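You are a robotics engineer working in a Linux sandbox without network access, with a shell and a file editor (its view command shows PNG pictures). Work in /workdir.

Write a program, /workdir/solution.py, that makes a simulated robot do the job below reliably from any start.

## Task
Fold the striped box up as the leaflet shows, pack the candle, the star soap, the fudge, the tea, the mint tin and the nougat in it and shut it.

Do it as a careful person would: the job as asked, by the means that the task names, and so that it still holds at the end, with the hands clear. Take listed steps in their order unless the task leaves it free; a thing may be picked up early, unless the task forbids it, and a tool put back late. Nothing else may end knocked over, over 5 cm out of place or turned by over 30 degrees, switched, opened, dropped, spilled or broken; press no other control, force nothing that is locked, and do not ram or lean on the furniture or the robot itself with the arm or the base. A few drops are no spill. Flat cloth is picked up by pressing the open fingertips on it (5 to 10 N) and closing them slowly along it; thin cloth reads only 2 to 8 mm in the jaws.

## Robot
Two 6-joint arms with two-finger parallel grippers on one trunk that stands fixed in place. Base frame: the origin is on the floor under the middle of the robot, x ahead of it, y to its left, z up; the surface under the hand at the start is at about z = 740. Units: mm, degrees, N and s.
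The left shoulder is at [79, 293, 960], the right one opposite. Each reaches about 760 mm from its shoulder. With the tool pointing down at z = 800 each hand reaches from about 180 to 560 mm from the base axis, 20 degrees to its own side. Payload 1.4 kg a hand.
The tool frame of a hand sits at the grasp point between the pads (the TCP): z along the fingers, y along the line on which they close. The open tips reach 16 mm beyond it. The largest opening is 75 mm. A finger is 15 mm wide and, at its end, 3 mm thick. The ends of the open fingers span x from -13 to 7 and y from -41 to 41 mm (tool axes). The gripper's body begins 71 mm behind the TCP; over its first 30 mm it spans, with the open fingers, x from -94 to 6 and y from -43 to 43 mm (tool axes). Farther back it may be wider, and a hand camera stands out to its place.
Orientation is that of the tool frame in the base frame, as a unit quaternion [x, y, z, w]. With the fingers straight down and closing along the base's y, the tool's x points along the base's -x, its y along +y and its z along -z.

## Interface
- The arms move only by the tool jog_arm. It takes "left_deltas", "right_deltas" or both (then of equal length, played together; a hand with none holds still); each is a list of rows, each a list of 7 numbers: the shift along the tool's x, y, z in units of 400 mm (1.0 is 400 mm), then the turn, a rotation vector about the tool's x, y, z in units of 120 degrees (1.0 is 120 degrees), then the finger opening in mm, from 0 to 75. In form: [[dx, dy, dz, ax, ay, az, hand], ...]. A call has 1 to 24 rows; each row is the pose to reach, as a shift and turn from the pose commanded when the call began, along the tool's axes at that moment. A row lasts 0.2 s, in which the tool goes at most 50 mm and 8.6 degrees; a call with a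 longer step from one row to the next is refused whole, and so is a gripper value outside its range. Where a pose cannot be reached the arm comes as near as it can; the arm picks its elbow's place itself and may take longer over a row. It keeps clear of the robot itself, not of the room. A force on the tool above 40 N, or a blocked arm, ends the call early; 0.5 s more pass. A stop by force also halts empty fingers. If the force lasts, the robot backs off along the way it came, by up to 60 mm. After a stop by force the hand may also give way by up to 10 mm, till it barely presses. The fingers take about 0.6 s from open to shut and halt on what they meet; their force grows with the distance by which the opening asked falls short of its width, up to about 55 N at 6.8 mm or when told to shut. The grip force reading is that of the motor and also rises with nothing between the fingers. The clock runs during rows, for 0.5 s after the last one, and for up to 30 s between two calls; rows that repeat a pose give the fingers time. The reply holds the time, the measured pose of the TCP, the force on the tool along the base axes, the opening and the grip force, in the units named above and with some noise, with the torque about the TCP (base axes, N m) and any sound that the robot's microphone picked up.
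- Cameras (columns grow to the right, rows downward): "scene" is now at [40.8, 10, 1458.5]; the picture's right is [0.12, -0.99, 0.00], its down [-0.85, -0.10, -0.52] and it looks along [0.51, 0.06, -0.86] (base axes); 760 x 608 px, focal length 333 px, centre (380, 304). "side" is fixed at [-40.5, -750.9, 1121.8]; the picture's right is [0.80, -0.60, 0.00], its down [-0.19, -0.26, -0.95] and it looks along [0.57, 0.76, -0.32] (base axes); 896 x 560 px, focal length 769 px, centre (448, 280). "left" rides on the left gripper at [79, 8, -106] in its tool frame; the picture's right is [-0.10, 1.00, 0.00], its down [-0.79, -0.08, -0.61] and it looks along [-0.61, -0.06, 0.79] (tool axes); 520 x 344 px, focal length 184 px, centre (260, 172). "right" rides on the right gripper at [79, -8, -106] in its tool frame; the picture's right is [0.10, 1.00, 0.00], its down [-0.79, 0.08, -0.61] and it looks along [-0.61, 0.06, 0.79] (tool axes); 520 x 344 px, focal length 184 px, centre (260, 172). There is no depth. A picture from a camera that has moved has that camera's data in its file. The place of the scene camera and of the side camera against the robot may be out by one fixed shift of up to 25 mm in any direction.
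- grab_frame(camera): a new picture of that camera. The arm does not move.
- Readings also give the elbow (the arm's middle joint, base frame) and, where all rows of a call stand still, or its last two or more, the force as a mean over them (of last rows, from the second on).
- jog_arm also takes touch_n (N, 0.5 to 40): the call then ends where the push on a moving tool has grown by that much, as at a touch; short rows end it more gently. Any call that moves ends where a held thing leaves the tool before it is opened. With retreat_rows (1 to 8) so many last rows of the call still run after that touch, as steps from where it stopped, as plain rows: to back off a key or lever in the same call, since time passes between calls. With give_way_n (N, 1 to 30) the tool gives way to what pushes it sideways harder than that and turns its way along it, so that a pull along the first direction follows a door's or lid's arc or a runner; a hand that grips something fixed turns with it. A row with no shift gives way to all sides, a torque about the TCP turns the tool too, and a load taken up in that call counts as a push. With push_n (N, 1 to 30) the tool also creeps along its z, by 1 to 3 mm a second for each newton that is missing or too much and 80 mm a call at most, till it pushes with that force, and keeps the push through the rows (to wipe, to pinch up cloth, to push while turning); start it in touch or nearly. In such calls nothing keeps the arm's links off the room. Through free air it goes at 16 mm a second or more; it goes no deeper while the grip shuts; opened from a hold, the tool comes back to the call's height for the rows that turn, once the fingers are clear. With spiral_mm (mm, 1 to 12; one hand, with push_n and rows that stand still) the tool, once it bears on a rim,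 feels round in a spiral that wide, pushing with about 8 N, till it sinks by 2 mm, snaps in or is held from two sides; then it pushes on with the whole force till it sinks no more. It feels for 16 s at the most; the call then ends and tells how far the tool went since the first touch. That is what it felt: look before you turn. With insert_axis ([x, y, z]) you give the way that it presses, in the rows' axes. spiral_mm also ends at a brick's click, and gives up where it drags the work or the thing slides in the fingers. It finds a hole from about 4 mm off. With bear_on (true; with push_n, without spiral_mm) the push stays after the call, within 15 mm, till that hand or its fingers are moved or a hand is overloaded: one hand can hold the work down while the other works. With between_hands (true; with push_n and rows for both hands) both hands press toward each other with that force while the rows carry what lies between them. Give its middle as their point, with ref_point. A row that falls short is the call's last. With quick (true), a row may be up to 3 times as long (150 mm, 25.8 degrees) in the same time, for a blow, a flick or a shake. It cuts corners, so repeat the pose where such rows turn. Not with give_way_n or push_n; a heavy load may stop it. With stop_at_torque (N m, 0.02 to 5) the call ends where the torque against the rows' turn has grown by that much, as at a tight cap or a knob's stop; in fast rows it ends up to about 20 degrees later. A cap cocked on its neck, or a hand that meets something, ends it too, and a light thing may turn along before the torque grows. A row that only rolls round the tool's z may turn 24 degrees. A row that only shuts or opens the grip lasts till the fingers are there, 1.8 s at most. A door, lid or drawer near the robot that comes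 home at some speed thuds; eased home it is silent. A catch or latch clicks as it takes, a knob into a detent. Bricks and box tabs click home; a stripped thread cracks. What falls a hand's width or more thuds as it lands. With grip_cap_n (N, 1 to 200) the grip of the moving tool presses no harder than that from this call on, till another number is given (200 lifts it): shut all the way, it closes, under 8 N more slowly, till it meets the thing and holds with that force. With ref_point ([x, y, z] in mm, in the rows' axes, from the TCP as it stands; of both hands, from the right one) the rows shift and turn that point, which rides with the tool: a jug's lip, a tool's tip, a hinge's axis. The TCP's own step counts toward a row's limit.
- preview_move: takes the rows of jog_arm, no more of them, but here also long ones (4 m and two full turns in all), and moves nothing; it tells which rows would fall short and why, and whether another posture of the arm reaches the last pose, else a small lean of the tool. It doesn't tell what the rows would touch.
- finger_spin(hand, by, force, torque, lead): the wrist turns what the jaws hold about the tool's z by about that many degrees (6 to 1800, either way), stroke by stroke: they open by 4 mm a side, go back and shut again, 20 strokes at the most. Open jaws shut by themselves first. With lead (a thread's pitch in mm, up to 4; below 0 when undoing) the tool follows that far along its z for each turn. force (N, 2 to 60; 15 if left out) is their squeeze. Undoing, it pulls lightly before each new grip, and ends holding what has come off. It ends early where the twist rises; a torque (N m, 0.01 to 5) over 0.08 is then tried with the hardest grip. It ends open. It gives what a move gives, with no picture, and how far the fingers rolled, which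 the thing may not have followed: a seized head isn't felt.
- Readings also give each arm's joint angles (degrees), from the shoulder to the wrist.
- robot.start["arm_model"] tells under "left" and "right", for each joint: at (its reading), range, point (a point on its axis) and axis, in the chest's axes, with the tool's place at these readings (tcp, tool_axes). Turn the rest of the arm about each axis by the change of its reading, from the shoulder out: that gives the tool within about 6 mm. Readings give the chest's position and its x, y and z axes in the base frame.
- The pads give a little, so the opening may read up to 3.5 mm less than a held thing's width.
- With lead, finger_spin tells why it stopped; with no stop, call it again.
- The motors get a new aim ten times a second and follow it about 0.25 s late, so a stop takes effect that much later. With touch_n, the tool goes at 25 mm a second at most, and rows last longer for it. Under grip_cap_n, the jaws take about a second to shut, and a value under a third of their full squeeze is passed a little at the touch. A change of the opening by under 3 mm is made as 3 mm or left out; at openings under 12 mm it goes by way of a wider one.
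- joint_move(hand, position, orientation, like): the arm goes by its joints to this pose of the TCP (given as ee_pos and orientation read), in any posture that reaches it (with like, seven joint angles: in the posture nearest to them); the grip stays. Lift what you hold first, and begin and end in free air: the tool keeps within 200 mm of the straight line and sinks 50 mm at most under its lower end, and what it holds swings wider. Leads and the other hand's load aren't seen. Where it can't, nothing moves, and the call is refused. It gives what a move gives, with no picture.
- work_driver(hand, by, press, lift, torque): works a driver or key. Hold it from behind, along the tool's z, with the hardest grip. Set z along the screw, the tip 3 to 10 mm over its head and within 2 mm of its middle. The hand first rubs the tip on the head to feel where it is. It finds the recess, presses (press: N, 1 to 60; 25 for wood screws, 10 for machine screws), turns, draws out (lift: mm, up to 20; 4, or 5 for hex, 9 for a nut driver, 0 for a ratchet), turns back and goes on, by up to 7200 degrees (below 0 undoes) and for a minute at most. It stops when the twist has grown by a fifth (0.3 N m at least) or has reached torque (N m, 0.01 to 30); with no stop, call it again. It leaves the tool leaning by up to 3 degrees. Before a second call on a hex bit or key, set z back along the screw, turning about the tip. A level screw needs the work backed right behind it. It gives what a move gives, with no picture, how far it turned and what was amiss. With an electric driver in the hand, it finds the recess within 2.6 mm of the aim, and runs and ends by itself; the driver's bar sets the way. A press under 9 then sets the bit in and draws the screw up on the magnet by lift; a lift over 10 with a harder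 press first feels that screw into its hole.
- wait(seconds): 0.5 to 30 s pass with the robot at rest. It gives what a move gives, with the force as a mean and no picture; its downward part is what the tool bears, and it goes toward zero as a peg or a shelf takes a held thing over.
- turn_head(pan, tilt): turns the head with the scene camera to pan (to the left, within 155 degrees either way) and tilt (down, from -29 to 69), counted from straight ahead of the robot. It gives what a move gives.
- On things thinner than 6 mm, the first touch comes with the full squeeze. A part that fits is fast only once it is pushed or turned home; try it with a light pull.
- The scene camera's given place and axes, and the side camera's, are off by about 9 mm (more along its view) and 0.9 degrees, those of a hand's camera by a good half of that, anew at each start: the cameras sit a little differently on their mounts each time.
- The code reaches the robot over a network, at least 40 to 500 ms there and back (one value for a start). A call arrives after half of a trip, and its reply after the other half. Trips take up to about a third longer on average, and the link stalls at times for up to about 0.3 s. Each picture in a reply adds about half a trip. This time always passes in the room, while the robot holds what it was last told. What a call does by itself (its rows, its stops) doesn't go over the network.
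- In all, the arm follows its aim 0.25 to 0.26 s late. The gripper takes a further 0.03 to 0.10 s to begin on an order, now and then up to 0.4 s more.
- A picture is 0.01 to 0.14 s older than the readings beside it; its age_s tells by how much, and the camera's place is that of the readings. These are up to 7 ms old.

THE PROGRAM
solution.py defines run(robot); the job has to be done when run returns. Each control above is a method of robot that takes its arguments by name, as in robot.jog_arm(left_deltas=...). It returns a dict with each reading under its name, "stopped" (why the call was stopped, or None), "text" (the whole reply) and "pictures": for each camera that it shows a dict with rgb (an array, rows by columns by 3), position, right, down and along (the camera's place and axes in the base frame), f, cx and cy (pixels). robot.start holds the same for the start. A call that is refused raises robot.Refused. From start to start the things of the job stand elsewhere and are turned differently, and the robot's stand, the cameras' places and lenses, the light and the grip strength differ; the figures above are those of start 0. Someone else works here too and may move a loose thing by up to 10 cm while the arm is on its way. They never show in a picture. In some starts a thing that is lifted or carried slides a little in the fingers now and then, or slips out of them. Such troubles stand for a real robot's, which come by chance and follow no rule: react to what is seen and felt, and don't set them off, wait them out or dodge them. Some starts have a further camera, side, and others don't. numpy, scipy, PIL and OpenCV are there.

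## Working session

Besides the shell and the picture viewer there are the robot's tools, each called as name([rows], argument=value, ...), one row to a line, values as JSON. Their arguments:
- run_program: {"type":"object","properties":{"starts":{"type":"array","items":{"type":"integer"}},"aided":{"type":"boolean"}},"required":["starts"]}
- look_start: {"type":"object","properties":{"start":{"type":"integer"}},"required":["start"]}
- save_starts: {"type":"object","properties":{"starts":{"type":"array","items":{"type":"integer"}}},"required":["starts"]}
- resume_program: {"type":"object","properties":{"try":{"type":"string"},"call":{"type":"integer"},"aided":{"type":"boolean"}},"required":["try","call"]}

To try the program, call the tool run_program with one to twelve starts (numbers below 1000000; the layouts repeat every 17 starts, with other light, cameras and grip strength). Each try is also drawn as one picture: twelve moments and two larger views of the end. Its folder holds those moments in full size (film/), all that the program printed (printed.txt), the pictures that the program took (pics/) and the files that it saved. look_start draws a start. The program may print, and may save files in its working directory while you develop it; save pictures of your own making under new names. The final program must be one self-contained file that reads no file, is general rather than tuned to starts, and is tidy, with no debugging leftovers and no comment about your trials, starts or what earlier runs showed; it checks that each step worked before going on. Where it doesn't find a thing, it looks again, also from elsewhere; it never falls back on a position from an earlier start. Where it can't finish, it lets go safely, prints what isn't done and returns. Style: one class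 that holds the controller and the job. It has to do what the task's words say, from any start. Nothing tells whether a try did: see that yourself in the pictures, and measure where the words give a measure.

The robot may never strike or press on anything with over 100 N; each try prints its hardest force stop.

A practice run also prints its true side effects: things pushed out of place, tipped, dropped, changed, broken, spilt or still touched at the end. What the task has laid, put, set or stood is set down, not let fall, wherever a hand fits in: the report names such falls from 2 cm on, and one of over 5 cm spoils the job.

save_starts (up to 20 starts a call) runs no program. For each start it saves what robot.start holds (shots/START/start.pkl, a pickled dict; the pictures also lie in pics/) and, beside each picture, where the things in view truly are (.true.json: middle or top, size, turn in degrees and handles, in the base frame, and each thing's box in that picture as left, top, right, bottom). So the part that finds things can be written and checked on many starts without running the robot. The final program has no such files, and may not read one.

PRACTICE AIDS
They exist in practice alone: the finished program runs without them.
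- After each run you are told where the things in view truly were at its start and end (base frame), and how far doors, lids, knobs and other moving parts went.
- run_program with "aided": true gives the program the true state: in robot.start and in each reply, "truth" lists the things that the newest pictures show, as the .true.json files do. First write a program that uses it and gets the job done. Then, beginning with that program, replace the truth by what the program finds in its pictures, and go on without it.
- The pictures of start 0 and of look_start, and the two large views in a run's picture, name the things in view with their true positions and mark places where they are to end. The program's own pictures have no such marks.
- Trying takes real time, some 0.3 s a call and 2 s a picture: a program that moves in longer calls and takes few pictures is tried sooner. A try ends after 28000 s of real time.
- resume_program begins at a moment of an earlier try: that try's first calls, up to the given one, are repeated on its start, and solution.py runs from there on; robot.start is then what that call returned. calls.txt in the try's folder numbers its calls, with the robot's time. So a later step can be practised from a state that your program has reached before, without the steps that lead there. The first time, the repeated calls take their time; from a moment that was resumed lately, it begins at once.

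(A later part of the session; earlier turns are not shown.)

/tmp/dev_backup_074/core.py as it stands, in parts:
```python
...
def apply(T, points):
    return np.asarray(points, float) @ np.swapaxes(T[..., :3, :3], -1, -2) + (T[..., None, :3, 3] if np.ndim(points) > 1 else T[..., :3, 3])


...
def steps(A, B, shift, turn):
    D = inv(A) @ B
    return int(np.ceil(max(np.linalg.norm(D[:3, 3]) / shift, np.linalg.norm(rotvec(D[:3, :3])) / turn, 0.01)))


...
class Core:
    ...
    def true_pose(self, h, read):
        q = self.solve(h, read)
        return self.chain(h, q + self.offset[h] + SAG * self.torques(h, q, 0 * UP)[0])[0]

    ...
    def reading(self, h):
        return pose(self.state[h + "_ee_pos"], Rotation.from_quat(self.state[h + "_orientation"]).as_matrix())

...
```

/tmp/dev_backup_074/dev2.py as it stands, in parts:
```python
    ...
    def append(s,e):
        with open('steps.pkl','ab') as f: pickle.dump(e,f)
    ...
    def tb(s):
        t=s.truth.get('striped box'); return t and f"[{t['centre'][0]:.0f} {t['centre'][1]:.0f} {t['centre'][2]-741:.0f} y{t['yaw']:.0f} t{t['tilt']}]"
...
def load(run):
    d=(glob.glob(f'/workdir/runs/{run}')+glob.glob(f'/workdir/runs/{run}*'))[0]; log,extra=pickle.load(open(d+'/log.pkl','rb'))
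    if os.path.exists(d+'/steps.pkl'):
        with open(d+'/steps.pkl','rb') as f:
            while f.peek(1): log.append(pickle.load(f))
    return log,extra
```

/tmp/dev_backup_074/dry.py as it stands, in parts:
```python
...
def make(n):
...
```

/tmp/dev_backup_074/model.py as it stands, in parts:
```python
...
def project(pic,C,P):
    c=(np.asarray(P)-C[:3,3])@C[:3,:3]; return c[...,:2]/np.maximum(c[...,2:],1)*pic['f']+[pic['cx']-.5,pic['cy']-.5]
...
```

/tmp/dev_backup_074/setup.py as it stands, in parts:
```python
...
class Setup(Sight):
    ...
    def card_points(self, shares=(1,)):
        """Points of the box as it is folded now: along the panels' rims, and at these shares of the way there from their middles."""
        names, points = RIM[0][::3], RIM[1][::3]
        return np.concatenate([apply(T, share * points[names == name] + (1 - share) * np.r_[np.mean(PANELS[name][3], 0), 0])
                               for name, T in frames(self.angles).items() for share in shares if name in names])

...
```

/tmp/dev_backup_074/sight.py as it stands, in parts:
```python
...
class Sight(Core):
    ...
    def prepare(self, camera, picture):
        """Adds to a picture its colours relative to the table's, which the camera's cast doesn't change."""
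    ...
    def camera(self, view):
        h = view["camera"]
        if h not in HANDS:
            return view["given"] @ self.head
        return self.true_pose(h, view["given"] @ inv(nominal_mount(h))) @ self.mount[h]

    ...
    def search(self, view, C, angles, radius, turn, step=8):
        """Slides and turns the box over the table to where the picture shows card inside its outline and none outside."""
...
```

```bash
cd /workdir; cat > /tmp/t1.py <<'EOF_PY'
import sys; sys.path.insert(0,'/workdir/dev')
from dry import *
from dev2 import load
np.set_printoptions(precision=1)
run,lo,hi=sys.argv[1],int(sys.argv[2]),int(sys.argv[3])
log,extra=load(run); b=make(0); b.__dict__.update(extra)
for e in log:
    if lo<=e['n']<=hi:
        b.state=e['state']; s=e['state']; tb=e['tb']
        print(e['n'],e['name'][:5],f"{s['t']:.1f}",*[f"{h[0]} {apply(inv(e['box']),apply(b.true_pose(h,b.reading(h)),TIP))} w{s[h+'_width']} g{s[h+'_grasp_force']} F{np.round(e['box'][:3,:3].T@s[h+'_wrist_force'])}" for h in HANDS],tb['centre'][:2],tb['yaw'],*[f"{e['ang'].get(k)}" for k in sys.argv[4:]])
EOF_PY
python /tmp/t1.py 074_start38 336 346 "far front ear" inner; python /tmp/t1.py 074_start40 311 319 "far front ear" inner;  python /tmp/t1.py 074_start49 326 332 "far front ear" inner; python /tmp/t1.py 074_start39 353 359 "far front ear" inner; sed -n '339,346p' runs/074_start38/calls.txt | cut -c1-200
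```

```text
336 jog_a 723.6 l [ -63.3 -152.    25.1] w39.6 g0.0 F[ 4. -1.  1.] r [-51.3  89.9  95.1] w20.4 g0.1 F[3. 0. 0.] [405.0, -235.0] 176.0 -0.6 42.7
337 jog_a 727.9 l [ -64.8 -151.8   23.7] w1.6 g17.5 F[ 1. -0.  0.] r [-51.4  89.8  95.1] w20.4 g0.0 F[ 2. -0.  1.] [405.0, -236.0] 176.0 -0.6 41.9
338 jog_a 732.9 l [ -64.8 -151.8   23.6] w1.6 g17.7 F[ 1. -0.  0.] r [ -96.5 -110.6   76. ] w40.4 g0.1 F[-3. -2.  0.] [405.0, -236.0] 176.0 -0.6 41.8
339 jog_a 734.5 l [ -64.8 -151.8   23.7] w1.6 g18.1 F[-0. -0.  0.] r [ -95.5 -110.3   38.7] w40.4 g0.0 F[-0.  1.  0.] [405.0, -236.0] 176.0 -0.6 41.8
340 jog_a 738.3 l [ -64.8 -151.8   23.7] w1.6 g17.7 F[ 0. -0.  0.] r [ -96.2 -109.9   36.7] w1.5 g28.1 F[-4. -1.  0.] [405.0, -236.0] 176.0 -4.5 41.1
341 jog_a 744.4 l [ -62.4 -150.8   24. ] w0.0 g0.0 F[ 2. -2. -0.] r [-52.7 -66.8  37.2] w1.1 g27.2 F[-0. -1. -0.] [510.0, -284.0] -124.0 35.1 37.6
342 joint 745.4 l [ -62.9 -150.8   22.8] w0.0 g0.0 F[-2.  0. -0.] r [-53.2 -67.4  37.1] w1.2 g27.6 F[-0. -1.  1.] [510.0, -284.0] -124.0 35.2 37.6
343 joint 746.4 l [ -62.9 -150.7   22.9] w0.0 g0.1 F[-4.  2.  0.] r [-53.2 -67.3  37.1] w1.2 g26.8 F[-0.  0.  1.] [510.0, -284.0] -124.0 35.2 37.6
344 jog_a 751.9 l [ -62.9 -150.8   22.9] w0.0 g0.0 F[-2.  1. -0.] r [-73.7 -29.5  37.1] w1.2 g27.1 F[3. 2. 1.] [508.0, -286.0] -124.0 93.2 37.6
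345 jog_a 752.9 l [ -62.9 -150.8   22.9] w0.0 g0.0 F[-2.  0. -2.] r [-73.7 -29.5  37.1] w1.2 g27.1 F[1. 1. 0.] [508.0, -286.0] -124.0 93.2 37.6
346 jog_a 756.5 l [ -62.9 -150.8   23. ] w0.0 g0.1 F[-2.  2. -0.] r [-50.6 -64.4  37.2] w1.2 g27.7 F[-2. -0.  3.] [508.0, -286.0] -124.0 35.7 37.6
311 jog_a 606.6 l [ -64.6 -151.4   23.8] w1.5 g16.4 F[-1. -0.  1.] r [-50.6  91.1  95.8] w20.5 g0.1 F[ 3.  0. -1.] [413.0, -258.0] -179.0 -0.7 41.0
312 jog_a 611.3 l [ -64.6 -151.4   23.7] w1.5 g16.4 F[-0. -0. -0.] r [ -94.5 -108.6   75.6] w40.5 g0.1 F[3. 0. 1.] [413.0, -258.0] -179.0 -0.7 40.9
313 jog_a 612.7 l [ -64.5 -151.4   23.6] w1.5 g16.7 F[-0.  1. -0.] r [ -94.2 -108.8   37.5] w40.5 g0.1 F[0. 1. 2.] [413.0, -258.0] -179.0 -0.7 40.9
314 jog_a 615.9 l [ -64.5 -151.4   23.5] w1.5 g17.1 F[-0.  0.  1.] r [ -94.1 -109.    36.1] w1.1 g26.1 F[-4. -1.  3.] [413.0, -259.0] -179.0 -3.4 40.5
315 jog_a 621.9 l [ -62.5 -149.8   25.3] w0.0 g0.5 F[0. 0. 1.] r [-54.1 -74.1  38.4] w1.1 g25.0 F[-0. -0.  0.] [493.0, -299.0] -136.0 41.7 36.1
316 joint 622.6 l [ -64.3 -150.5   25.3] w0.0 g0.2 F[ 5. -2.  1.] r [-54.1 -74.1  38.4] w1.1 g25.1 F[-0. -1. -0.] [493.0, -299.0] -136.0 41.7 36.1
317 joint 623.4 l [ -64.3 -150.5   25.3] w0.0 g0.8 F[ 2. -0.  2.] r [-54.1 -74.4  38.9] w1.1 g25.1 F[4. 1. 0.] [493.0, -299.0] -136.0 41.8 36.1
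318 jog_a 628.8 l [ -64.3 -150.6   25.1] w0.0 g0.5 F[ 2. -0.  1.] r [-75.4 -29.6  38. ] w1.1 g25.4 F[-2. -1.  2.] [492.0, -299.0] -135.0 108.9 36.1
319 jog_a 630.0 l [ -64.3 -150.6   25. ] w0.0 g0.1 F[2. 0. 1.] r [-75.4 -29.6  38. ] w1.1 g24.8 F[-3. -1.  2.] [492.0, -299.0] -135.0 108.9 36.1
326 jog_a 725.6 l [ -63.1 -150.5   24.3] w1.5 g14.3 F[ 1. -0.  2.] r [-51.5  89.2  94. ] w20.5 g0.0 F[ 1. -0.  0.] [391.0, -330.0] -157.0 -0.7 41.3
327 jog_a 730.6 l [ -63.1 -150.6   24. ] w1.5 g14.8 F[ 1. -2.  1.] r [ -94.1 -110.3   73.1] w40.5 g0.1 F[-3.  1. -0.] [391.0, -330.0] -157.0 -0.7 41.3
328 jog_a 732.2 l [ -63.  -150.7   23.9] w1.5 g14.4 F[ 1. -1.  1.] r [ -94.3 -110.7   37.8] w40.5 g0.1 F[ 0. -0.  2.] [391.0, -330.0] -157.0 -0.7 41.3
329 jog_a 735.8 l [ -62.7 -150.7   23.8] w1.8 g14.4 F[ 0. -1.  1.] r [ -94.2 -109.9   35.8] w1.5 g25.5 F[-3.  2. -0.] [391.0, -330.0] -157.0 -2.7 40.6
330 jog_a 741.5 l [ -60.2 -149.4   25.2] w2.8 g13.0 F[-0.  0.  0.] r [-54.8 -64.5  36. ] w1.5 g25.4 F[ 1. -1.  2.] [416.0, -332.0] -148.0 85.6 41.9
331 jog_a 747.2 l [ -60.  -149.6   25. ] w2.8 g13.9 F[1. 0. 1.] r [-77.5 -28.7  36.1] w1.5 g25.6 F[-2.  0.  1.] [415.0, -332.0] -148.0 143.6 41.4
332 jog_a 750.8 l [ -59.9 -149.7   24.9] w2.5 g12.7 F[-1.  0.  1.] r [-53.3 -63.3  36.2] w1.5 g25.4 F[ 2. -1.  1.] [413.0, -332.0] -149.0 87.8 42.4
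353 jog_a 748.3 l [ -63.1 -151.4   24.2] w1.9 g14.2 F[ 2. -1.  2.] r [-49.1  91.5  96.5] w20.4 g0.1 F[ 3. -1.  0.] [413.0, -294.0] -176.0 -0.6 42.2
354 jog_a 753.1 l [ -63.1 -151.3   24.3] w1.9 g14.4 F[ 1. -1.  0.] r [ -95.  -108.7   76.2] w40.3 g0.1 F[ 2.  1. -0.] [413.0, -294.0] -176.0 -0.6 42.2
355 jog_a 754.7 l [ -63.1 -151.3   24.3] w1.9 g14.9 F[ 1. -0.  0.] r [ -95.2 -109.2   37.9] w40.3 g0.0 F[ 0. -0.  1.] [413.0, -294.0] -176.0 -0.6 42.1
356 jog_a 758.3 l [ -63.2 -151.2   24.3] w1.9 g14.9 F[ 0. -0.  0.] r [ -95.3 -109.4   36.7] w1.5 g25.9 F[-0.  1.  0.] [413.0, -294.0] -176.0 -3.4 42.0
357 jog_a 764.1 l [ -63.1 -151.1   24.3] w1.9 g14.9 F[1. 0. 1.] r [-49.8 -63.8  38.7] w1.5 g25.4 F[1. 1. 0.] [412.0, -294.0] -176.0 95.0 43.2
358 jog_a 769.6 l [ -63.1 -151.1   24.3] w1.9 g15.1 F[ 0.  0. -0.] r [-72.2 -30.1  36.8] w1.5 g25.6 F[-5.  0.  1.] [412.0, -294.0] -176.0 152.7 41.8
359 jog_a 773.2 l [ -63.1 -151.    24.3] w1.9 g14.7 F[1. 1. 1.] r [-49.8 -62.5  37.5] w1.5 g25.7 F[ 2. -0.  0.] [412.0, -294.0] -176.0 95.9 41.8
339 734.5 s jog_arm
340 738.3 s jog_arm
341 744.4 s jog_arm
342 745.4 s joint_move
343 746.4 s joint_move
344 751.9 s jog_arm
345 752.9 s jog_arm
346 756.5 s jog_arm
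```

```bash
cd /workdir; for f in core fold; do diff /tmp/dev_backup_073/$f.py dev/$f.py | cut -c1-200; done | head -120; echo; for r in 070 071 072 073; do for d in runs/${r}_start*; do grep -h -B2 "twisted far front" $d/log.txt | grep -E "twisted|#" | sed -E 's/ +/ /g' | sed -E 's/tip.*ffe/ffe/' | cut -c1-100 | sed "s/^/$(basename $d) /"; done; done
```

```text
9a10
> TIP = np.array([0.0, 0.0, 16.0])
13a15,22
> # Balls that outline an arm where it has to keep clear of the robot: in the frames of the hand, of each finger, of the wrist and of the forearm.
> FINGER = [(4, 3, 15, 3), (0, 13, -11, 5), (2, 25, -55, 5), (-46, 24, -33, 4), (-91, 21, -55, 7)]
> HULL = [[(x, side * y, z, r) for x, y, z, r in ((-11, 37, -79, 8), (-48, 39, -85, 4), (-87, 41, -75, 6), (89, 17, -127, 3)) for side in (1, -1)]
>         + [(-101, 0, -85, 6), (98, 0, -120, 7), (70, 0, -125, 6), (29, 0, -122, 6), (-46, 0, -147, 28)],
>         FINGER, [(x, -y, z, r) for x, y, z, r in FINGER],
>         [(4, 0, -3, 29), (-73, 0, 7, 31), (-30, 0, -9, 30), (-73, 0, -22, 29), (-2, 0, -71, 48)],
>         [(21, 5, 17, 27), (-13, -8, 19, 32), (0, 5, -33, 40), (0, 13, -79, 31), (0, 18, -143, 34), (0, 6, -200, 35), (0, 0, -252, 50)]]
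> HULL_RADII = np.concatenate(HULL)[:, 3]
77c86
< def place(point, R, tip=(0, 0, 16)):
---
> def place(point, R, tip=TIP):
98c107,111
<     pass
---
>     """A step didn't work."""
> 
> 
> class Cramped(Trouble):
>     """There is no place on the table for a step."""
106a120
>         self.caution = {"body": 0, "other arm": 0}
168c182
<         torque = lambda point, push: dot(cross(point[..., None, :] - points, push), axes)[..., 0] / 1000
---
>         torque = lambda point, push: dot(cross(point[..., None, :] - points, push[..., None, :]), axes)[..., 0] / 1000
171c185
<         return sum((np.arange(6) <= j) * torque(middle, -9.8 * mass * UP) for j, middle, mass in masses), torque(apply(T, [0, 0, 16]), force)
---
>         return sum((np.arange(6) <= j) * torque(middle, -9.8 * mass * UP) for j, middle, mass in masses), torque(apply(T, TIP), force)
183,189c197,203
<     def within_reach(self, h, T, force):
<         """The command for a true pose; at the edge of its reach the hand turns about its fingertips as little as need be."""
<         for turn in range(0, 31, 2):
<             for axis in np.r_[np.eye(3), -np.eye(3)]:
<                 C, q = self.command(h, about(apply(T, [0, 0, 16]), axis, turn) @ T, force)
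<                 if self.margin(h, q) > 0.5:
<                     return C
---
>     def within_reach(self, h, T, force, width):
>         """The command for a true pose; at the edge of its reach, or close to the robot, the hand turns about its fingertips as little as need be."""
>         for turns, room in ([0], 3), (range(2, 13, 2), 3), (range(0, 31, 2), -np.inf):
>             C, q = self.command(h, np.array([about(apply(T, TIP), axis, turn) @ T for turn in turns for axis in (U, V, UP, -U, -V, -UP)]), force)
>             good = (self.margin(h, q) > 0.5) & (self.body_gap(self.hull(h, q, width), HULL_RADII) > room + self.caution["body"])
>             if good.any():
>                 return C[good.argmax()]
230a245
>                 self.caution = {part: extra + 3 * (part in why) for part, extra in self.caution.items()}
249c264
<                 C = self.within_reach(h, blend(last, T, share), push + share * (next_push - push))
---
>                 C = self.within_reach(h, blend(last, T, share), push + share * (next_push - push), max(width, next_width))
22c22
<             goal = apply(self.goal[h], [0, 0, 16])
---
>             goal = apply(self.goal[h], TIP)
134c134
<     def twist_panel(self, name, path, most, height=75, look=False):
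---
>     def twist_panel(self, name, path, most, height=75):
137c137
<         self.pinch("right", path[0], height, look=look)
---
>         self.pinch("right", path[0], height)
141,142c141
<         if self.state["right_width"] < 0.4:
<             raise Trouble(f"the {name} slipped from the fingers")
---
>         self.check_card("right")
209,210c208
<         if self.state["left_width"] < 0.4:
<             raise Trouble("the inner wall slipped from the fingers")
---
>         self.check_card("left")
245c243
<         return [[place([-60, v + 2, 52], stance(*turn), (-2.5, 0, 16))] for turn in ((80, 20, 300), (60, 15, 270), (60, 30, 270))]
---
>         return [[place([-60, v - 2, 52], stance(*turn), (-2.5, 0, 16))] for turn in ((80, 20, 300), (60, 15, 270), (60, 30, 270))]
250,251c248,249
<         for shift in (0, 0), (14, 3), (20, -3):
<             ways = [[pose([*shift, 0]) @ T] for T, in self.lock_ways(apply(inv(self.box), self.tip("left"))[1])]
---
>         for shift in 0, -3, 2:
>             ways = self.lock_ways((apply(inv(self.box), self.tip("left"))[1] - 67.5) / 2 + shift)
256a255,256
>                 if self.clicks >= 2 or self.tip("right")[2] < TABLE + 40:
>                     break
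264,265d263
<                 if self.clicks >= 2:
<                     break

070_start0 469 1165s twisted far front ear ffe=153 fbe=-3 fs=90 [436 -283 0 y175 t0]
070_start1 394 879s twisted far front ear ffe=153 nfe=85 fs=89 ns=88 nbe=-9 [395 -189 0 y-180 t0]
070_start13 378 791s twisted far front ear ffe=154 nbe=-4 fs=90 [350 -353 1 y177 t0]
070_start15 308 639s twisted far front ear ffe=153 ns=84 fs=89 [347 -341 1 y178 t0]
070_start3 313 628s twisted far front ear ffe=153 inner=41 ns=87 nfe=84 [368 -234 0 y-177 t0]
071_start13 363 789s twisted far front ear ffe=153 nbe=-5 fs=89 [332 -127 1 y177 t0]
071_start15 392 781s twisted far front ear ffe=153 ns=83 fs=89 fbe=-3 [380 -372 0 y-165 t0]
071_start2 329 687s twisted far front ear ffe=153 fs=90 [428 -205 0 y-177 t0]
071_start4 380 779s twisted far front ear ffe=152 ns=85 fs=89 nbe=-5 fbe=-6 [390 -221 1 y176 t1]
071_start5 355 741s twisted far front ear ffe=153 ns=82 fs=90 fbe=-2 [414 -293 0 y-177 t0]
071_start6 341 691s twisted far front ear ffe=146 fs=91 nbe=-6 [413 -275 1 y-173 t0]
071_start7 351 709s twisted far front ear ffe=153 [386 -277 0 y-178 t0]
071_start8 304 742s twisted far front ear ffe=147 [434 -265 0 y-166 t0]
071_start9 323 671s twisted far front ear ffe=152 [392 -231 0 y-179 t0]
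073_start17 406 863s twisted far front ear ffe=145 [408 -270 1 y-174 t0]
073_start19 315 762s twisted far front ear ffe=153 fs=89 [427 -225 0 y-173 t0]
073_start23 308 614s twisted far front ear ffe=153 nfe=85 fs=90 ns=86 nbe=-5 [411 -257 1 y180 t0]
073_start24 379 736s twisted far front ear ffe=143 [405 -285 0 y-168 t0]
073_start26 355 687s twisted far front ear ffe=152 [386 -236 0 y-178 t0]
073_start28 328 644s twisted far front ear ffe=153 fs=89 [443 -240 1 y-144 t1]
073_start29 377 851s twisted far front ear ffe=153 fs=90 [415 -218 1 y174 t0]
073_start30 369 764s twisted far front ear ffe=153 nbe=-8 fs=89 [370 -112 0 y170 t0]
073_start31 308 685s twisted far front ear ffe=148 [385 -236 0 y-174 t0]
073_start33 335 616s twisted far front ear ffe=152 fbe=-4 nbe=-3 [367 -253 1 y169 t1]
```

```bash
cd /workdir; cat > /tmp/t2.py <<'EOF_PY'
import sys; sys.path.insert(0,'/workdir/dev')
from dev2 import *
import re
for d in sorted(glob.glob('/workdir/runs/07[0134]_start*')):
    L=open(d+'/log.txt').read().split('\n')
    if not os.path.exists(d+'/steps.pkl'): continue
    log,_=load(os.path.basename(d)); E={e['n']:e for e in log}
    out=[]
    for i,l in enumerate(L):
        m=re.search(r'^(\d+) .*twisted (near|far) front ear',l)
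        if m:
            n=int(m.group(1)); p=[int(x.split()[0]) for x in L[:i] if ' pinched' in x][-1]
            a,b=E[p],E[n]; ear=m.group(2)+' front ear'
            out.append(f"{m.group(2)} front {a['ang'].get('front')} top {a['ang'].get('top')} ear0 {a['ang'].get(ear)} side {a['ang'].get(m.group(2)+' side')} z{a['tb']['centre'][2]-741:.0f} -> dyaw {(b['tb']['yaw']-a['tb']['yaw']+180)%360-180:.0f}")
    print(os.path.basename(d)[:3],d.split('start')[1],' | '.join(out))
EOF_PY
python /tmp/t2.py
```

```text
070 0 near front 0.2 top -0.6 ear0 -1.1 side 88.7 z0 -> dyaw 0 | far front 0.7 top -0.4 ear0 -3.0 side 89.2 z1 -> dyaw 0
070 1 near front -0.3 top -0.9 ear0 -7.7 side 89.1 z0 -> dyaw 0 | far front -0.9 top -0.6 ear0 5.0 side 89.1 z0 -> dyaw 0
070 13 near front 0.2 top 7.6 ear0 -4.5 side 88.5 z0 -> dyaw -1 | far front -0.2 top 7.2 ear0 -3.3 side 89.5 z0 -> dyaw 0
070 15 near front 1.0 top -0.1 ear0 -3.1 side 88.5 z1 -> dyaw 1 | far front 0.5 top 0.3 ear0 -3.1 side 88.8 z1 -> dyaw 0
070 2 
070 3 near front 0.0 top -0.8 ear0 -1.5 side 88.6 z0 -> dyaw 0 | far front 0.1 top -0.3 ear0 -3.2 side 88.9 z0 -> dyaw 0
070 5 
070 8 
071 0 
071 13 near front -0.2 top 0.3 ear0 -5.4 side 88.8 z0 -> dyaw -1 | far front 0.2 top 1.3 ear0 16.1 side 89.0 z0 -> dyaw 0
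071 15 near front 0.3 top 0.1 ear0 -4.2 side 88.7 z0 -> dyaw 0 | far front 0.5 top -0.0 ear0 -3.3 side 89.1 z1 -> dyaw 0
071 2 near front 0.3 top -0.3 ear0 -9.3 side 89.1 z0 -> dyaw 0 | far front 0.0 top -0.3 ear0 -3.1 side 89.9 z0 -> dyaw 0
071 4 near front -0.8 top 2.8 ear0 -2.9 side 90.0 z2 -> dyaw -1 | far front 0.4 top 2.9 ear0 2.2 side 89.5 z0 -> dyaw 0
071 5 near front 0.2 top 1.3 ear0 -2.1 side 88.7 z0 -> dyaw 0 | far front -0.7 top 1.5 ear0 -3.6 side 89.7 z0 -> dyaw 0
071 6 near front 0.2 top -0.6 ear0 -7.5 side 89.2 z1 -> dyaw 0 | far front 0.2 top -0.3 ear0 -3.2 side 88.7 z0 -> dyaw 6
071 7 near front 1.2 top -0.0 ear0 -8.2 side 88.4 z1 -> dyaw -1 | far front -0.7 top 0.2 ear0 -3.4 side 89.5 z1 -> dyaw 0
071 8 near front 0.1 top 2.2 ear0 -7.2 side 89.4 z1 -> dyaw 0 | far front 0.2 top 2.6 ear0 -3.5 side 89.2 z0 -> dyaw 6
071 9 near front 0.1 top -0.6 ear0 -1.3 side 88.7 z0 -> dyaw 0 | far front 0.2 top -0.4 ear0 -2.3 side 89.3 z0 -> dyaw 0
073 17 near front -0.2 top -0.3 ear0 -1.5 side 89.2 z0 -> dyaw 0 | far front 0.9 top -0.4 ear0 -3.2 side 89.2 z0 -> dyaw 8
073 19 near front 0.1 top -0.5 ear0 -7.5 side 89.2 z0 -> dyaw 0 | far front -1.5 top -0.4 ear0 -2.6 side 89.3 z2 -> dyaw 0
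073 23 near front -0.1 top -0.4 ear0 -6.0 side 89.3 z1 -> dyaw 0 | far front 0.0 top -0.2 ear0 -2.0 side 89.3 z0 -> dyaw 0
073 24 near front -0.1 top -0.6 ear0 -2.3 side 89.5 z1 -> dyaw 0 | far front 0.8 top 0.2 ear0 -2.5 side 89.2 z0 -> dyaw 10
073 26 near front -0.2 top 0.5 ear0 -1.3 side 89.0 z0 -> dyaw 0 | far front -0.1 top 1.0 ear0 -3.4 side 89.3 z0 -> dyaw 0
073 27 
073 28 near front 0.5 top -0.8 ear0 -10.0 side 89.2 z1 -> dyaw 0 | far front 0.2 top -0.2 ear0 7.2 side 88.6 z0 -> dyaw 0
073 29 near front 0.0 top 2.6 ear0 -1.0 side 88.5 z0 -> dyaw 0 | far front -0.3 top 2.9 ear0 -2.7 side 89.6 z0 -> dyaw 0
073 30 near front -0.5 top 2.0 ear0 -7.4 side 89.1 z0 -> dyaw 0 | far front -0.0 top 2.0 ear0 16.6 side 89.0 z0 -> dyaw 0
073 31 near front -0.2 top -0.7 ear0 -3.7 side 89.2 z1 -> dyaw 0 | far front 0.7 top -0.1 ear0 -3.0 side 89.2 z0 -> dyaw 5
073 32 
073 33 near front -0.1 top -0.7 ear0 -3.6 side 89.4 z1 -> dyaw 0 | far front 0.7 top -0.0 ear0 3.8 side 88.8 z0 -> dyaw 0
074 35 near front 0.1 top -0.6 ear0 -7.2 side 89.2 z0 -> dyaw -1 | far front -0.2 top -0.3 ear0 7.0 side 88.4 z0 -> dyaw 0
074 37 near front 0.1 top -0.3 ear0 -2.7 side 88.3 z0 -> dyaw 0 | far front 0.6 top -0.3 ear0 -3.7 side 89.0 z1 -> dyaw 0
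074 38 near front 0.0 top -0.9 ear0 -6.7 side 89.7 z0 -> dyaw -1 | far front 1.2 top -0.7 ear0 -4.5 side 89.4 z0 -> dyaw 60
074 39 near front 0.8 top -0.5 ear0 -10.2 side 88.6 z1 -> dyaw 0 | far front -0.3 top -0.5 ear0 -3.4 side 88.7 z0 -> dyaw 0
074 40 near front 0.3 top -0.1 ear0 -3.7 side 89.5 z1 -> dyaw 0 | far front 1.6 top 0.3 ear0 -3.4 side 88.9 z1 -> dyaw 44
074 42 near front 1.6 top 0.1 ear0 -10.3 side 88.7 z1 -> dyaw -1 | far front 1.3 top 0.7 ear0 -2.5 side 89.6 z0 -> dyaw 56
074 43 near front -0.2 top 1.1 ear0 -1.5 side 89.1 z0 -> dyaw 0 | far front 0.5 top 1.5 ear0 -7.5 side 90.0 z0 -> dyaw 0
074 44 
074 46 near front 0.1 top 0.2 ear0 -1.4 side 88.8 z0 -> dyaw 0 | far front 0.9 top 0.2 ear0 6.4 side 89.7 z0 -> dyaw 0
074 48 near front 0.4 top -1.0 ear0 -1.0 side 88.8 z1 -> dyaw -1 | far front 0.6 top -0.4 ear0 -2.8 side 89.6 z0 -> dyaw 0
074 49 near front 0.2 top -0.7 ear0 3.3 side 88.9 z1 -> dyaw 0 | far front 1.5 top -0.1 ear0 -2.7 side 89.1 z0 -> dyaw 9
074 50 near front 0.4 top -0.7 ear0 -1.9 side 89.1 z2 -> dyaw -1 | far front 0.6 top 0.1 ear0 7.0 side 88.8 z1 -> dyaw 0
```

```bash
cd /workdir; sed -n '/DONE prepare/,$p' runs/074_start44/log.txt | sed -E 's/ +/ /g; s/\[ /[/g' | cut -c1-170 | awk 'NR>14' | head -75
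```

```text
145 340s DONE raise the far side fs=64 [350 -208 0 y-151 t0]
148 348s see right 0.99 131 [0.9 4. 0.3] -0.6 ns 0>0~3(0)
159 364s stroke 0 None tip [102.8 4.4 18.9] e [3.7 4.4 -2.5] F [-0. 1. 11.] w 49.1 0.1 ns=5 fs=64 [348 -209 0 y-151 t0]
163 368s see right 0.99 130 [0.9 -2.8 0.2] 0.3 ns 12>7~3(5)
172 384s stroke 7 None tip [104.1 3.1 18.5] e [5.9 3.1 -0.4] F [-1. 0. 10.] w 47.8 0.1 ns=12 fs=64 [351 -207 0 y-151 t0]
173 386s # ['stopped in row 8 (right hand): the force on the tool passed its limit at 43 N (the readings are from after the stop); the commanded pose is now the 
179 392s see right 0.98 127 [-3. 0.6 0.3] 0.1 ns 19>12~3(12)
188 406s stroke 12 None tip [102.2 2.3 18.2] e [5.2 2.3 -1.2] F [1. 0. 10.] w 47.4 0.2 ns=12 fs=63 [354 -206 0 y-151 t0]
189 408s # ['stopped in row 8 (right hand): the force on the tool passed its limit at 41 N (the readings are from after the stop); the commanded pose is now the 
195 414s see right 0.98 127 [-3.5 1.2 0.2] 0.2 ns 24>13~3(12)
204 428s stroke 13 None tip [104.4 2. 19.4] e [7.9 2. 0.7] F [3. 0. 9.] w 46.9 6.5 ns=50 fs=63 [360 -204 0 y-151 t0]
205 431s # ['stopped in row 8 (right hand): the force on the tool passed its limit at 44 N (the readings are from after the stop); the commanded pose is now the 
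211 436s see right 0.98 127 [-5.9 1. 0.3] 0.1 ns 25>19~4(18)
220 450s stroke 19 None tip [102.1 3. 18.6] e [8.1 3. 0.5] F [2. 0. 9.] w 47.7 4.9 ns=56 fs=63 [367 -202 0 y-151 t0]
221 453s # ['stopped in row 8 (right hand): the force on the tool passed its limit at 42 N (the readings are from after the stop); the commanded pose is now the 
227 458s see right 0.99 132 [-7.1 1.4 0.3] -0.2 ns 31>23~3(21)
236 472s stroke 23 None tip [99.9 2.8 18.2] e [8. 2.8 1.2] F [1. 0. 11.] w 44.3 9.1 ns=66 fs=63 [375 -199 0 y-151 t0]
240 476s see right 0.98 132 [-7.8 0.2 0.3] 0.2 ns 35>34~3(32)
249 490s stroke 34 130 tip [75. 2. 7.] e [0.5 2. -2. ] F [5. -0. 7.] w 17.3 0.0 ns=128 fs=62 [375 -199 0 y-151 t0]
253 494s see right 0.99 132 [0.3 0.7 0.4] 0.1 ns 70>64~2(64)
253 494s DONE raise the near side ns=64 fs=62 [375 -198 0 y-151 t0]
259 505s see right 0.99 81 [-0.9 3.1 0.4] -0.1 ns 64>64~5(64)
269 518s pushed over tip [64.3 -0.9 19.5] e [3.6 -0.9 0. ] F [3. 2. 7.] w 0.0 43.6 nfe=-21 ns=150 nbe=-21 fs=62 [375 -199 0 y-151 t0]
273 522s see right 0.97 107 [0.9 -2.2 -0.1] -0.0 ns 86>87~2(86) nfe -10>-8~5(-7) nbe -10>-10~6(-7)
275 528s see right 0.98 88 [-2.1 -0.8 -1. ] -0.1 fs 62>62~1(62)
285 539s pushed over tip [-66.6 -0.5 20. ] e [-1.8 -0.5 0.1] F [-1. -1. 4.] w 0.0 43.8 nfe=-7 ns=86 nbe=-7 ffe=-8 fs=144 fbe=-8 [375 -200 0 y-151 t0]
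289 544s see right 0.90 83 [2.1 1. 0.3] -0.3 fs 86>85~1(83) ffe -10>-4~2(-1) fbe -10>-5~2(-1)
291 547s DONE set the sides upright nfe=-7 ns=86 nbe=-7 fs=83 [374 -198 0 y-151 t0]
294 552s see right 0.94 103 [-0.2 -3.9 0.6] -0.0 inner 0>3~2(-0)
304 567s stroke 3 None tip [41.6 -133. 17.5] e [1.6 -0.7 -3.5] F [1. -1. 11.] w 47.2 0.0 nfe=-7 ns=86 top=2 nbe=-7 fs=83 [376 -201 0 y-151 t0]
308 572s see right 0.92 99 [0.7 4.9 0.7] 0.0 inner 15>6~3(1)
317 586s stroke 6 None tip [41.7 -133.5 18.1] e [1.7 -1.7 -3. ] F [1. -2. 10.] w 48.0 0.0 nfe=-7 ns=86 top=2 inner=6 nbe=-7 fs=83 [380 -208 0 y-151 t0]
321 590s see right 0.96 92 [0.5 7.7 0.6] 0.3 inner 18>11~2(6)
330 606s stroke 11 None tip [41.4 -131.1 16.8] e [1.4 -0.4 -3.6] F [0. -1. 11.] w 46.1 0.1 nfe=-7 ns=86 top=3 inner=7 nbe=-7 fs=82 [384 -215 0 y-150 t0]
334 610s see right 0.95 93 [0.4 8.5 0.7] 0.3 inner 23>11~2(7)
343 625s stroke 11 None tip [42.1 -134.9 18.8] e [2.1 -4.4 -0.3] F [-0. -1. 14.] w 49.4 4.0 nfe=-7 ns=86 top=10 inner=40 nbe=-7 fs=82 [389 -222 0 y-150 t0]
347 629s see right 0.89 82 [0.1 8.3 0.7] 0.3 inner 23>18~2(15)
356 643s stroke 18 None tip [42. -131.8 18.2] e [2. -3.8 -0.6] F [-1. -1. 13.] w 47.4 6.9 nfe=-7 ns=86 top=9 inner=53 nbe=-7 fs=82 [394 -230 0 y-150 t0]
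360 648s see right 0.95 80 [0.4 10. 0.8] 0.2 inner 30>22~2(19)
369 662s stroke 22 None tip [42.1 -123.6 15.3] e [2.1 2.5 -5.1] F [0. 2. 13.] w 41.8 0.1 nfe=-6 ns=86 top=15 inner=84 nbe=-7 fs=82 [393 -229 0 y-150 t0]
373 666s see right 0.95 80 [-0.3 0.1 0.5] 0.2 inner 34>48~2(43)
373 666s DONE bend the inner wall nfe=-6 ns=86 top=5 inner=43 nbe=-7 fs=82 [393 -230 0 y-150 t0]
378 680s pinched tip [-63.9 -151.5 23.5] e [0.6 -0.1 0.3] F [-0. -0. 0.] w 1.6 14.0 nfe=-6 ns=86 top=3 inner=39 nbe=-7 fs=82 [393 -230 1 y-150 t0]
381 688s pinched tip [79.3 -101.7 33.7] e [-0.2 0.3 -0.7] F [1. 0. 1.] w 0.0 44.0 nfe=-5 ns=68 top=3 inner=38 nbe=-5 fs=82 [394 -230 0 y-150 t0]
381 688s TROUBLE the right hand has no hold on the card nfe=-5 ns=68 top=3 inner=38 nbe=-5 fs=82 [394 -230 0 y-150 t0]
391 703s see scene 0.96 186 [0.3 -0.3 0.2] 0.5 nfe -10>0~15(-5)
393 714s see right 0.80 169 [-1.2 1.2 0.8] -0.2 nfe 0>30~24(-5)
397 729s pinched tip [-63.7 -151.1 22.4] e [0.8 0.3 -0.8] F [-0. -0. 1.] w 1.3 33.0 nfe=-5 ns=68 top=3 inner=39 nbe=-5 fs=82 [394 -230 0 y-150 t0]
400 736s pinched tip [75.3 -97.4 36.3] e [1.4 0.4 0.3] F [0. -0. 0.] w 0.0 0.0 nfe=-5 ns=68 top=3 inner=39 nbe=-5 fs=82 [394 -230 0 y-150 t0]
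400 736s TROUBLE the right hand has no hold on the card nfe=-5 ns=68 top=3 inner=39 nbe=-5 fs=82 [394 -230 0 y-150 t0]
410 752s see scene 0.97 188 [1.5 -0.3 -0. ] -0.0 nfe 30>0~15(-5)
412 761s see right 0.80 169 [-0.9 0.9 0.4] -0.2 nfe 0>30~24(-5)
416 775s pinched tip [-64.2 -151.9 22.3] e [0.3 -0.5 -0.9] F [0. -0. 1.] w 1.8 14.1 nfe=-5 ns=68 top=3 inner=39 nbe=-5 fs=82 [394 -231 0 y-150 t0]
419 783s pinched tip [75.5 -98.6 35.9] e [1.5 -0.9 -0.2] F [0. 0. 0.] w 0.0 0.0 nfe=-5 ns=68 top=3 inner=39 nbe=-5 fs=82 [394 -231 0 y-150 t0]
419 783s TROUBLE the right hand has no hold on the card nfe=-5 ns=68 top=3 inner=39 nbe=-5 fs=82 [394 -231 0 y-150 t0]
429 798s see scene 0.97 189 [1.4 -0.5 -0.1] 0.1 nfe 30>0~15(-5)
431 808s see right 0.81 174 [-1. 0.2 0.4] -0.2 nfe 0>30~24(-5)
435 825s pinched tip [-64.5 -150.3 23. ] e [0. 1.1 -0.2] F [-0. -0. 1.] w 1.6 14.3 nfe=-5 ns=68 top=4 inner=38 nbe=-5 fs=82 [393 -232 0 y-150 t0]
438 832s pinched tip [74.9 -97.2 36.3] e [0.9 0.6 0.3] F [0. -0. 1.] w 0.0 0.1 nfe=-5 ns=68 top=4 inner=38 nbe=-5 fs=82 [393 -232 0 y-150 t0]
438 832s TROUBLE the right hand has no hold on the card nfe=-5 ns=68 top=4 inner=38 nbe=-5 fs=82 [393 -232 0 y-150 t0]
445 840s Traceback (most recent call last): | File "/workdir/dev/dev2.py", line 48, in run | File "/workdir/dev/dev2.py", line 57, in job | File "/workdir/dev/pack.py", l
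```

```bash
cd /workdir; f(){ sed -n "/$2/,/$3/p" runs/074_start$1/log.txt | sed -E 's/ +/ /g; s/\[ /[/g; s/(front|top|inner|[nf]fe|[nf]s|[nf]be)=[0-9]+ //g' | cut -c1-190; }; f 49 "DONE fold the near back" "XXX" | head -18; echo; f 46 "DONE fold the near back" "DONE crease the near"; echo;  f 48 "DONE crease the far" "DONE crease the flap"; echo; f 50 "DONE crease the far" "DONE crease the flap"
```

```text
462 1054s DONE fold the near back ear [315 -200 0 y180 t0]
462 1054s route [320.8 -257.9] -179.0 [340.8 -257.9] 161.0 n 1438 slack 25.0 toll 1.0 3
466 1075s pinched tip [-87.3 4. 36.8] e [1.6 0.5 1.1] F [-0. -0. 1.] w 1.5 25.4 [311 -201 0 y-180 t0]
471 1081s see right 0.97 100 [5.5 2.3 0.1] 0.6
475 1095s pinched tip [58.2 -67.3 23.1] e [0. -0.3 0.5] F [1. -1. 0.] w 6.0 31.3 [350 -207 0 y161 t0]
482 1111s pinched tip [-25.5 278.6 -0.6] e [1.5 0.4 -1.3] F [-1. 1. -1.] w 0.0 25.7 [357 -191 43 y160 t39]
482 1111s TROUBLE the right hand has no hold on the card [357 -191 43 y160 t39]
492 1129s see scene 0.86 200 [-3. 0.7 0.4] 0.3 back 0>1~1(-7)
494 1141s see right 0.97 199 [-0. 1.8 0.7] -0.2 back 1>-0~1(-7)
498 1157s pinched tip [58.2 -66.5 21.9] e [0. 0.5 -0.7] F [1. -1. 1.] w 6.0 30.1 lid=3 back=-7 [356 -196 1 y160 t1]
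505 1173s pinched tip [-25.5 276.9 2.5] e [1.5 -1.3 1.8] F [-0. 0. -1.] w 0.0 7.1 lid=-2 back=-7 [363 -178 43 y160 t39]
505 1173s TROUBLE the right hand has no hold on the card lid=-2 back=-7 [363 -178 43 y160 t39]
515 1190s see scene 0.89 198 [-4.8 3.9 0.1] 0.2 back -0>-1~1(-7)
517 1200s see right 0.98 203 [1.1 -0.3 0.3] -0.6 back -1>-1~1(-7)
521 1215s pinched tip [58.4 -65.9 23.5] e [0.2 1.1 0.9] F [0. -0. 0.] w 6.0 29.1 lid=3 back=-7 [362 -185 1 y160 t1]
528 1231s pinched tip [-26.4 279.7 1.2] e [0.2 0.6 0.5] F [0. -1. -0.] w 0.0 4.5 back=-7 [368 -168 44 y160 t39]
528 1231s TROUBLE the right hand has no hold on the card back=-7 [368 -168 44 y160 t39]
538 1248s see scene 0.92 192 [-2.6 5.8 0.2] 0.3 back -1>-1~1(-6)

452 1041s DONE fold the near back ear [359 -188 0 y-179 t0]
456 1052s pinched tip [23.9 -67. 23.4] e [0.7 -0. 0.8] F [1. -1. 1.] w 5.8 29.9 [359 -189 0 y-179 t0]
456 1052s route [346.3 -250.7] -179.8 [406.3 -190.7] 150.2 n 402 slack 26.9 toll 1.0 7
464 1081s pinched tip [-26. 279. 0.6] e [0.6 -0.1 -0.1] F [0. 0. 0.] w 1.3 25.0 [459 -118 46 y150 t39]
467 1095s upright tip [-26.1 55.9 213. ] e [0.5 1. 3.2] F [1. 3. 0.] w 1.3 25.0 flap=-7 lid=31 [453 -131 2 y150 t1]
471 1105s DONE raise the back wall lid=12 [452 -132 1 y150 t1]
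471 1105s route [404.8 -189.2] 150.2 [400.8 -178.6] 150.2 n 174 slack 15.0 toll 1.0 2
477 1127s see right 0.85 179 [-3. 12.6 -6.6] 0.1 back 30>39~1(0)
480 1136s pinched tip [120.5 187.2 97.7] e [-0.3 0.4 -1.2] F [-0. 0. -1.] w 0.0 45.3 lid=12 [448 -126 28 y151 t24]
480 1136s TROUBLE the right hand has no hold on the card lid=12 [448 -126 28 y151 t24]
492 1161s see scene 0.93 215 [3.4 -9.5 -0.8] -0.6 back 39>32~1(24) nw 0>2~3(1)
494 1171s see right 0.98 131 [-4.3 1.4 0.1] 0.1 back 32>29~2(24) nw 2>-0~4(1)
498 1186s pinched tip [58.2 -66.8 21.1] e [-0. 0.2 -1.4] F [-0. 0. 0.] w 6.1 29.8 back=24 lid=11 [445 -132 0 y150 t0]
498 1186s route [401.6 -186.9] 149.9 [399.4 -197.5] 139.9 n 201 slack 18.0 toll 1.0 3
503 1204s see right 0.92 193 [0.4 6.5 -5.3] -0.5 back 30>29~1(24)
506 1213s # ['stopped in row 3 (right hand): the held thing left the tool; the commanded pose is now the measured one']
509 1217s pinched tip [120.2 201.8 77.6] e [-0.7 0.2 -0.2] F [-1. 0. -1.] w 0.0 45.6 back=24 lid=11 [451 -146 28 y141 t24]
509 1217s TROUBLE the right hand has no hold on the card back=24 lid=11 [451 -146 28 y141 t24]
521 1241s see scene 0.95 215 [3.6 -2.6 -0.9] -0.0 back 29>33~1(24) nw -0>1~3(0)
523 1250s see right 0.98 126 [-3.6 0.7 -0. ] 0.3 back 33>30~2(24) nw 1>-2~4(0)
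527 1266s pinched tip [57.2 -66.7 23.4] e [-1. 0.3 0.9] F [-0. 0. 1.] w 6.1 29.6 back=24 lid=11 [445 -154 0 y140 t0]
527 1266s route [393.1 -201.9] 139.7 [391. -202.6] 139.7 n 198 slack 18.0 toll 1.0 2
532 1284s see right 0.90 106 [-3.8 2.5 -3.2] 0.7 back 30>32~1(24)
535 1292s pinched tip [121.2 198.2 84.2] e [0.4 0.6 -0.1] F [0. 0. 0.] w 1.0 59.1 back=24 nw=-2 lid=11 [443 -154 29 y140 t25]
537 1301s twisted near wing tip [58.4 191.5 96.1] e [0.4 2.6 -0.9] F [2. 2. -1.] w 1.0 59.6 back=24 nw=154 lid=13 [444 -155 28 y141 t24]
540 1306s DONE crease the near wing back=24 nw=87 lid=12 [443 -155 28 y140 t24]

459 981s DONE crease the far wing fw=86 nw=86 [385 -112 27 y130 t23]
459 981s route [350.6 -149.2] 130.8 [350.6 -169.2] 160.8 n 245 slack 15.0 toll 21.0 4
464 997s see right 0.62 51 [-0.3 0.1 -0. ] -0.1 back 25>16~1(-0)
468 1010s pinched tip [28.1 272.9 65.8] e [-0.4 1.1 -0. ] F [0. -0. 0.] w 0.0 25.3 fw=86 nw=86 [367 -114 1 y161 t0]
468 1010s TROUBLE the right hand has no hold on the card fw=86 nw=86 [367 -114 1 y161 t0]
478 1025s see scene 0.86 144 [-2.4 -4. -0.1] 0.6 back 16>32~1(34) flap 0>2~5(-1)
480 1040s see right 0.98 151 [-1.8 -0.8 0. ] -0.7 back 32>33~1(34) flap 0>-1~4(-1)
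484 1053s pinched tip [56.9 -65.4 22.4] e [-1.3 1.6 -0.1] F [1. -0. 0.] w 5.9 26.4 back=34 fw=86 nw=86 [366 -115 0 y161 t0]
487 1058s see right 0.79 171 [-3.5 2.1 -0.5] 0.4 back 30>33~0(34)
490 1066s pinched tip [29.6 248. 118.2] e [1.1 2. -0.9] F [-1. 1. -0.] w 1.4 26.2 back=34 fw=86 nw=86 [366 -114 0 y161 t0]
492 1073s twisted flap tip [27.4 221.9 63.6] e [-1.1 -0.1 -0.7] F [0. 0. 1.] w 1.4 26.6 back=34 flap=137 fw=86 nw=86 [366 -114 0 y161 t0]
495 1078s DONE crease the flap back=34 flap=77 fw=86 nw=86 [366 -115 0 y161 t0]

469 1020s DONE crease the far wing fw=86 nw=86 [321 -110 26 y138 t22]
469 1020s route [289.7 -148.9] 139.0 [349.7 -138.9] 169.0 n 101 slack 15.0 toll 31.2 7
474 1034s see right 0.60 99 [-0.5 -2.8 -0.3] -0.0 back 29>35~0(-0)
477 1043s pinched tip [28.6 240.4 126.7] e [0.1 -0. -0.3] F [-1. 1. 0.] w 1.2 25.7 fw=86 nw=86 [356 -84 0 y168 t0]
479 1050s twisted flap tip [28.3 215.5 71.2] e [-0.2 -2.1 -2.9] F [0. 0. 1.] w 1.2 26.8 flap=135 fw=86 nw=86 [355 -86 0 y168 t0]
480 1051s # ['the right forearm leant on something, up to 10 N', 'stopped in row 3 (right hand): the arm was blocked; the commanded pose is now the measured one']
482 1053s TROUBLE stopped in row 3 (right hand): the arm was blocked; the commanded pose is now the measured one flap=132 fw=86 nw=86 [354 -87 0 y168 t0]
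484 1056s # ['right hand out of reach, approached as far as the arm can: row 2 (row 2: the arm would meet the other arm; short by 6.0 mm and 0.0 degrees)', 'the r
485 1057s # ['the right forearm leant on something, up to 12 N']
486 1058s # ['the right forearm leant on something, up to 12 N']
495 1072s see scene 0.85 135 [1.7 -4.9 -0.1] 0.8 back 35>15~2(20) flap 40>70~2(69)
497 1086s see right 0.93 195 [-0.7 1. -0. ] -1.3 back 15>17~1(20) flap 70>68~1(69)
501 1099s pinched tip [23.4 -67.1 23.1] e [0.2 -0.1 0.6] F [1. -0. 0.] w 6.0 26.6 back=20 flap=69 lid=-2 fw=86 nw=86 [357 -86 1 y168 t0]
504 1103s see right 0.94 100 [-3.6 0.8 -0.2] -0.1 back 17>18~1(20)
507 1111s pinched tip [28.4 246.8 82.9] e [-0.1 -1.3 0.4] F [0. -0. 0.] w 1.4 26.0 back=20 flap=66 lid=-2 fw=86 nw=86 [356 -85 0 y168 t0]
509 1118s twisted flap tip [27.7 225.9 63.3] e [-0.8 2.2 3.2] F [1. 2. 1.] w 1.4 25.7 back=20 flap=136 fw=86 nw=86 [356 -85 0 y168 t0]
512 1124s DONE crease the flap back=20 flap=80 fw=86 nw=86 [356 -85 0 y168 t0]
```

```bash
cd /workdir; cat > dev/ov.py <<'EOF_PY'
# overlay of the model (red: before, green: after the fit) on logged pictures: python dev/ov.py RUN:n ...
import sys; sys.path.insert(0,'/workdir/dev')
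from dry import *
from dev2 import load
ims=[]; b=make(0); cache={}
for a in sys.argv[1:]:
    run,n=a.split(':'); n=int(n)
    if run not in cache: cache[run]=load(run.replace('_','_start'))
    log,extra=cache[run]; b.__dict__.update(extra)
    i=[k for k,e in enumerate(log) if e['n']==n][0]; e=log[i]
    cam=list(e['pic'])[0]; b.state=e['state']; v=b.prepare(cam,e['pic'][cam])
    im=np.ascontiguousarray(e['pic'][cam]['rgb'][...,::-1]).copy()
    for s,col in (e,(0,0,255)),(log[min(i+1,len(log)-1)],(0,160,0)):
        b.angles=s['angles']; P=project(v,inv(s['box'])@b.camera(v),b.card_points())
        for p in P: cv2.circle(im,tuple(int(x) for x in np.clip(p,-999,9999)),1,col,-1)
    if cam=='scene':
        c=np.clip(P.mean(0),(130,86),(630,520)).astype(int); im=cv2.resize(im[c[1]-86:c[1]+86,c[0]-130:c[0]+130],(520,344),interpolation=cv2.INTER_CUBIC)
    cv2.putText(im,a,(5,335),0,0.6,(0,255,255),2); ims.append(im)
ims+=[ims[0]*0]*(len(ims)%2)
cv2.imwrite('/workdir/v/a.png',np.vstack([np.hstack(ims[k:k+2]) for k in range(0,len(ims),2)]))
EOF_PY
python dev/ov.py 074_46:477 074_46:503 074_48:464 074_50:474 074_48:487 074_50:504; grep -h "see right.*back" runs/074_start{35,37,39,43}/log.txt | cut -c1-100
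```

```text
515 1172s   see right 0.93 125 [-1.9 -2.5  2.9] 0.3 back 30>31~1(-0)
528 1209s   see right 0.97 169 [-4.4 -0.7 -3.4] 0.3 back 30>30~1(-0)
541 1245s   see right 0.69 86 [ 3.1  2.7 -0.9] 0.2 back 30>29~1(-0)
664 1518s   see right 0.89 185 [-1.3  0.3  0.9] -0.4 back 81>78~1(88) lid 98>100~1(92) flap 88>88~24
674 1541s   see right 0.89 242 [-0.5  1.5  1.4] -0.3 back 82>79~1(88) lid 97>100~1(92) flap 88>88~24
696 1608s   see right 0.94 218 [-2.2 -4.6  1.4] -0.4 back 90>87~2(88) lid 92>88~2(95) flap 88>88~24(
454 943s   see right 0.95 128 [-5.2 -0.  -1.2] 0.8 back 30>30~1(-0)
467 978s   see right 0.90 130 [ 0.6 -3.  -4.2] -0.6 back 30>27~1(-0)
480 1014s   see right 0.65 111 [ 0.1  3.7 -1. ] -0.1 back 27>33~1(-0)
604 1264s   see right 0.97 227 [ 0.1 -0.2  0.3] -0.3 back 88>87~1(90) lid 93>94~1(92) flap 88>88~24(
492 1080s   see right 0.96 132 [-5.9 -1.9 -0.9] 0.9 back 30>29~1(-0)
505 1116s   see right 0.96 195 [-0.4  1.9 -4.3] -0.1 back 30>27~0(-0)
518 1154s   see right 0.39 104 [-0.   1.8 -0.6] 0.1 back 27>31~1(-0)
640 1425s   see right 0.96 196 [-1.6  1.6  1. ] 0.1 back 90>92~1(88) lid 89>86~1(92) flap 88>88~24(8
546 1223s   see right 0.94 114 [-6.5 -1.6  2. ] 0.7 back 30>29~1(0)
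559 1262s   see right 0.91 228 [ 0.1  0.2 -4.1] 0.4 back 30>28~1(0)
572 1301s   see right 0.77 119 [ 1.9  1.7 -0.7] 0.6 back 28>29~0(0)
694 1585s   see right 1.00 141 [-2.5 -1.1  0.2] -0.5 back 82>79~2(88) lid 97>99~2(90) flap 88>88~24(
704 1612s   see right 1.00 142 [-2.4 -1.7  0.2] -0.5 back 82>79~2(88) lid 97>99~2(90) flap 88>88~24(
725 1678s   see right 0.92 190 [-2.1  0.8  0.2] -0.8 back 90>90~1(88) lid 91>92~2(95) flap 88>88~24(
```

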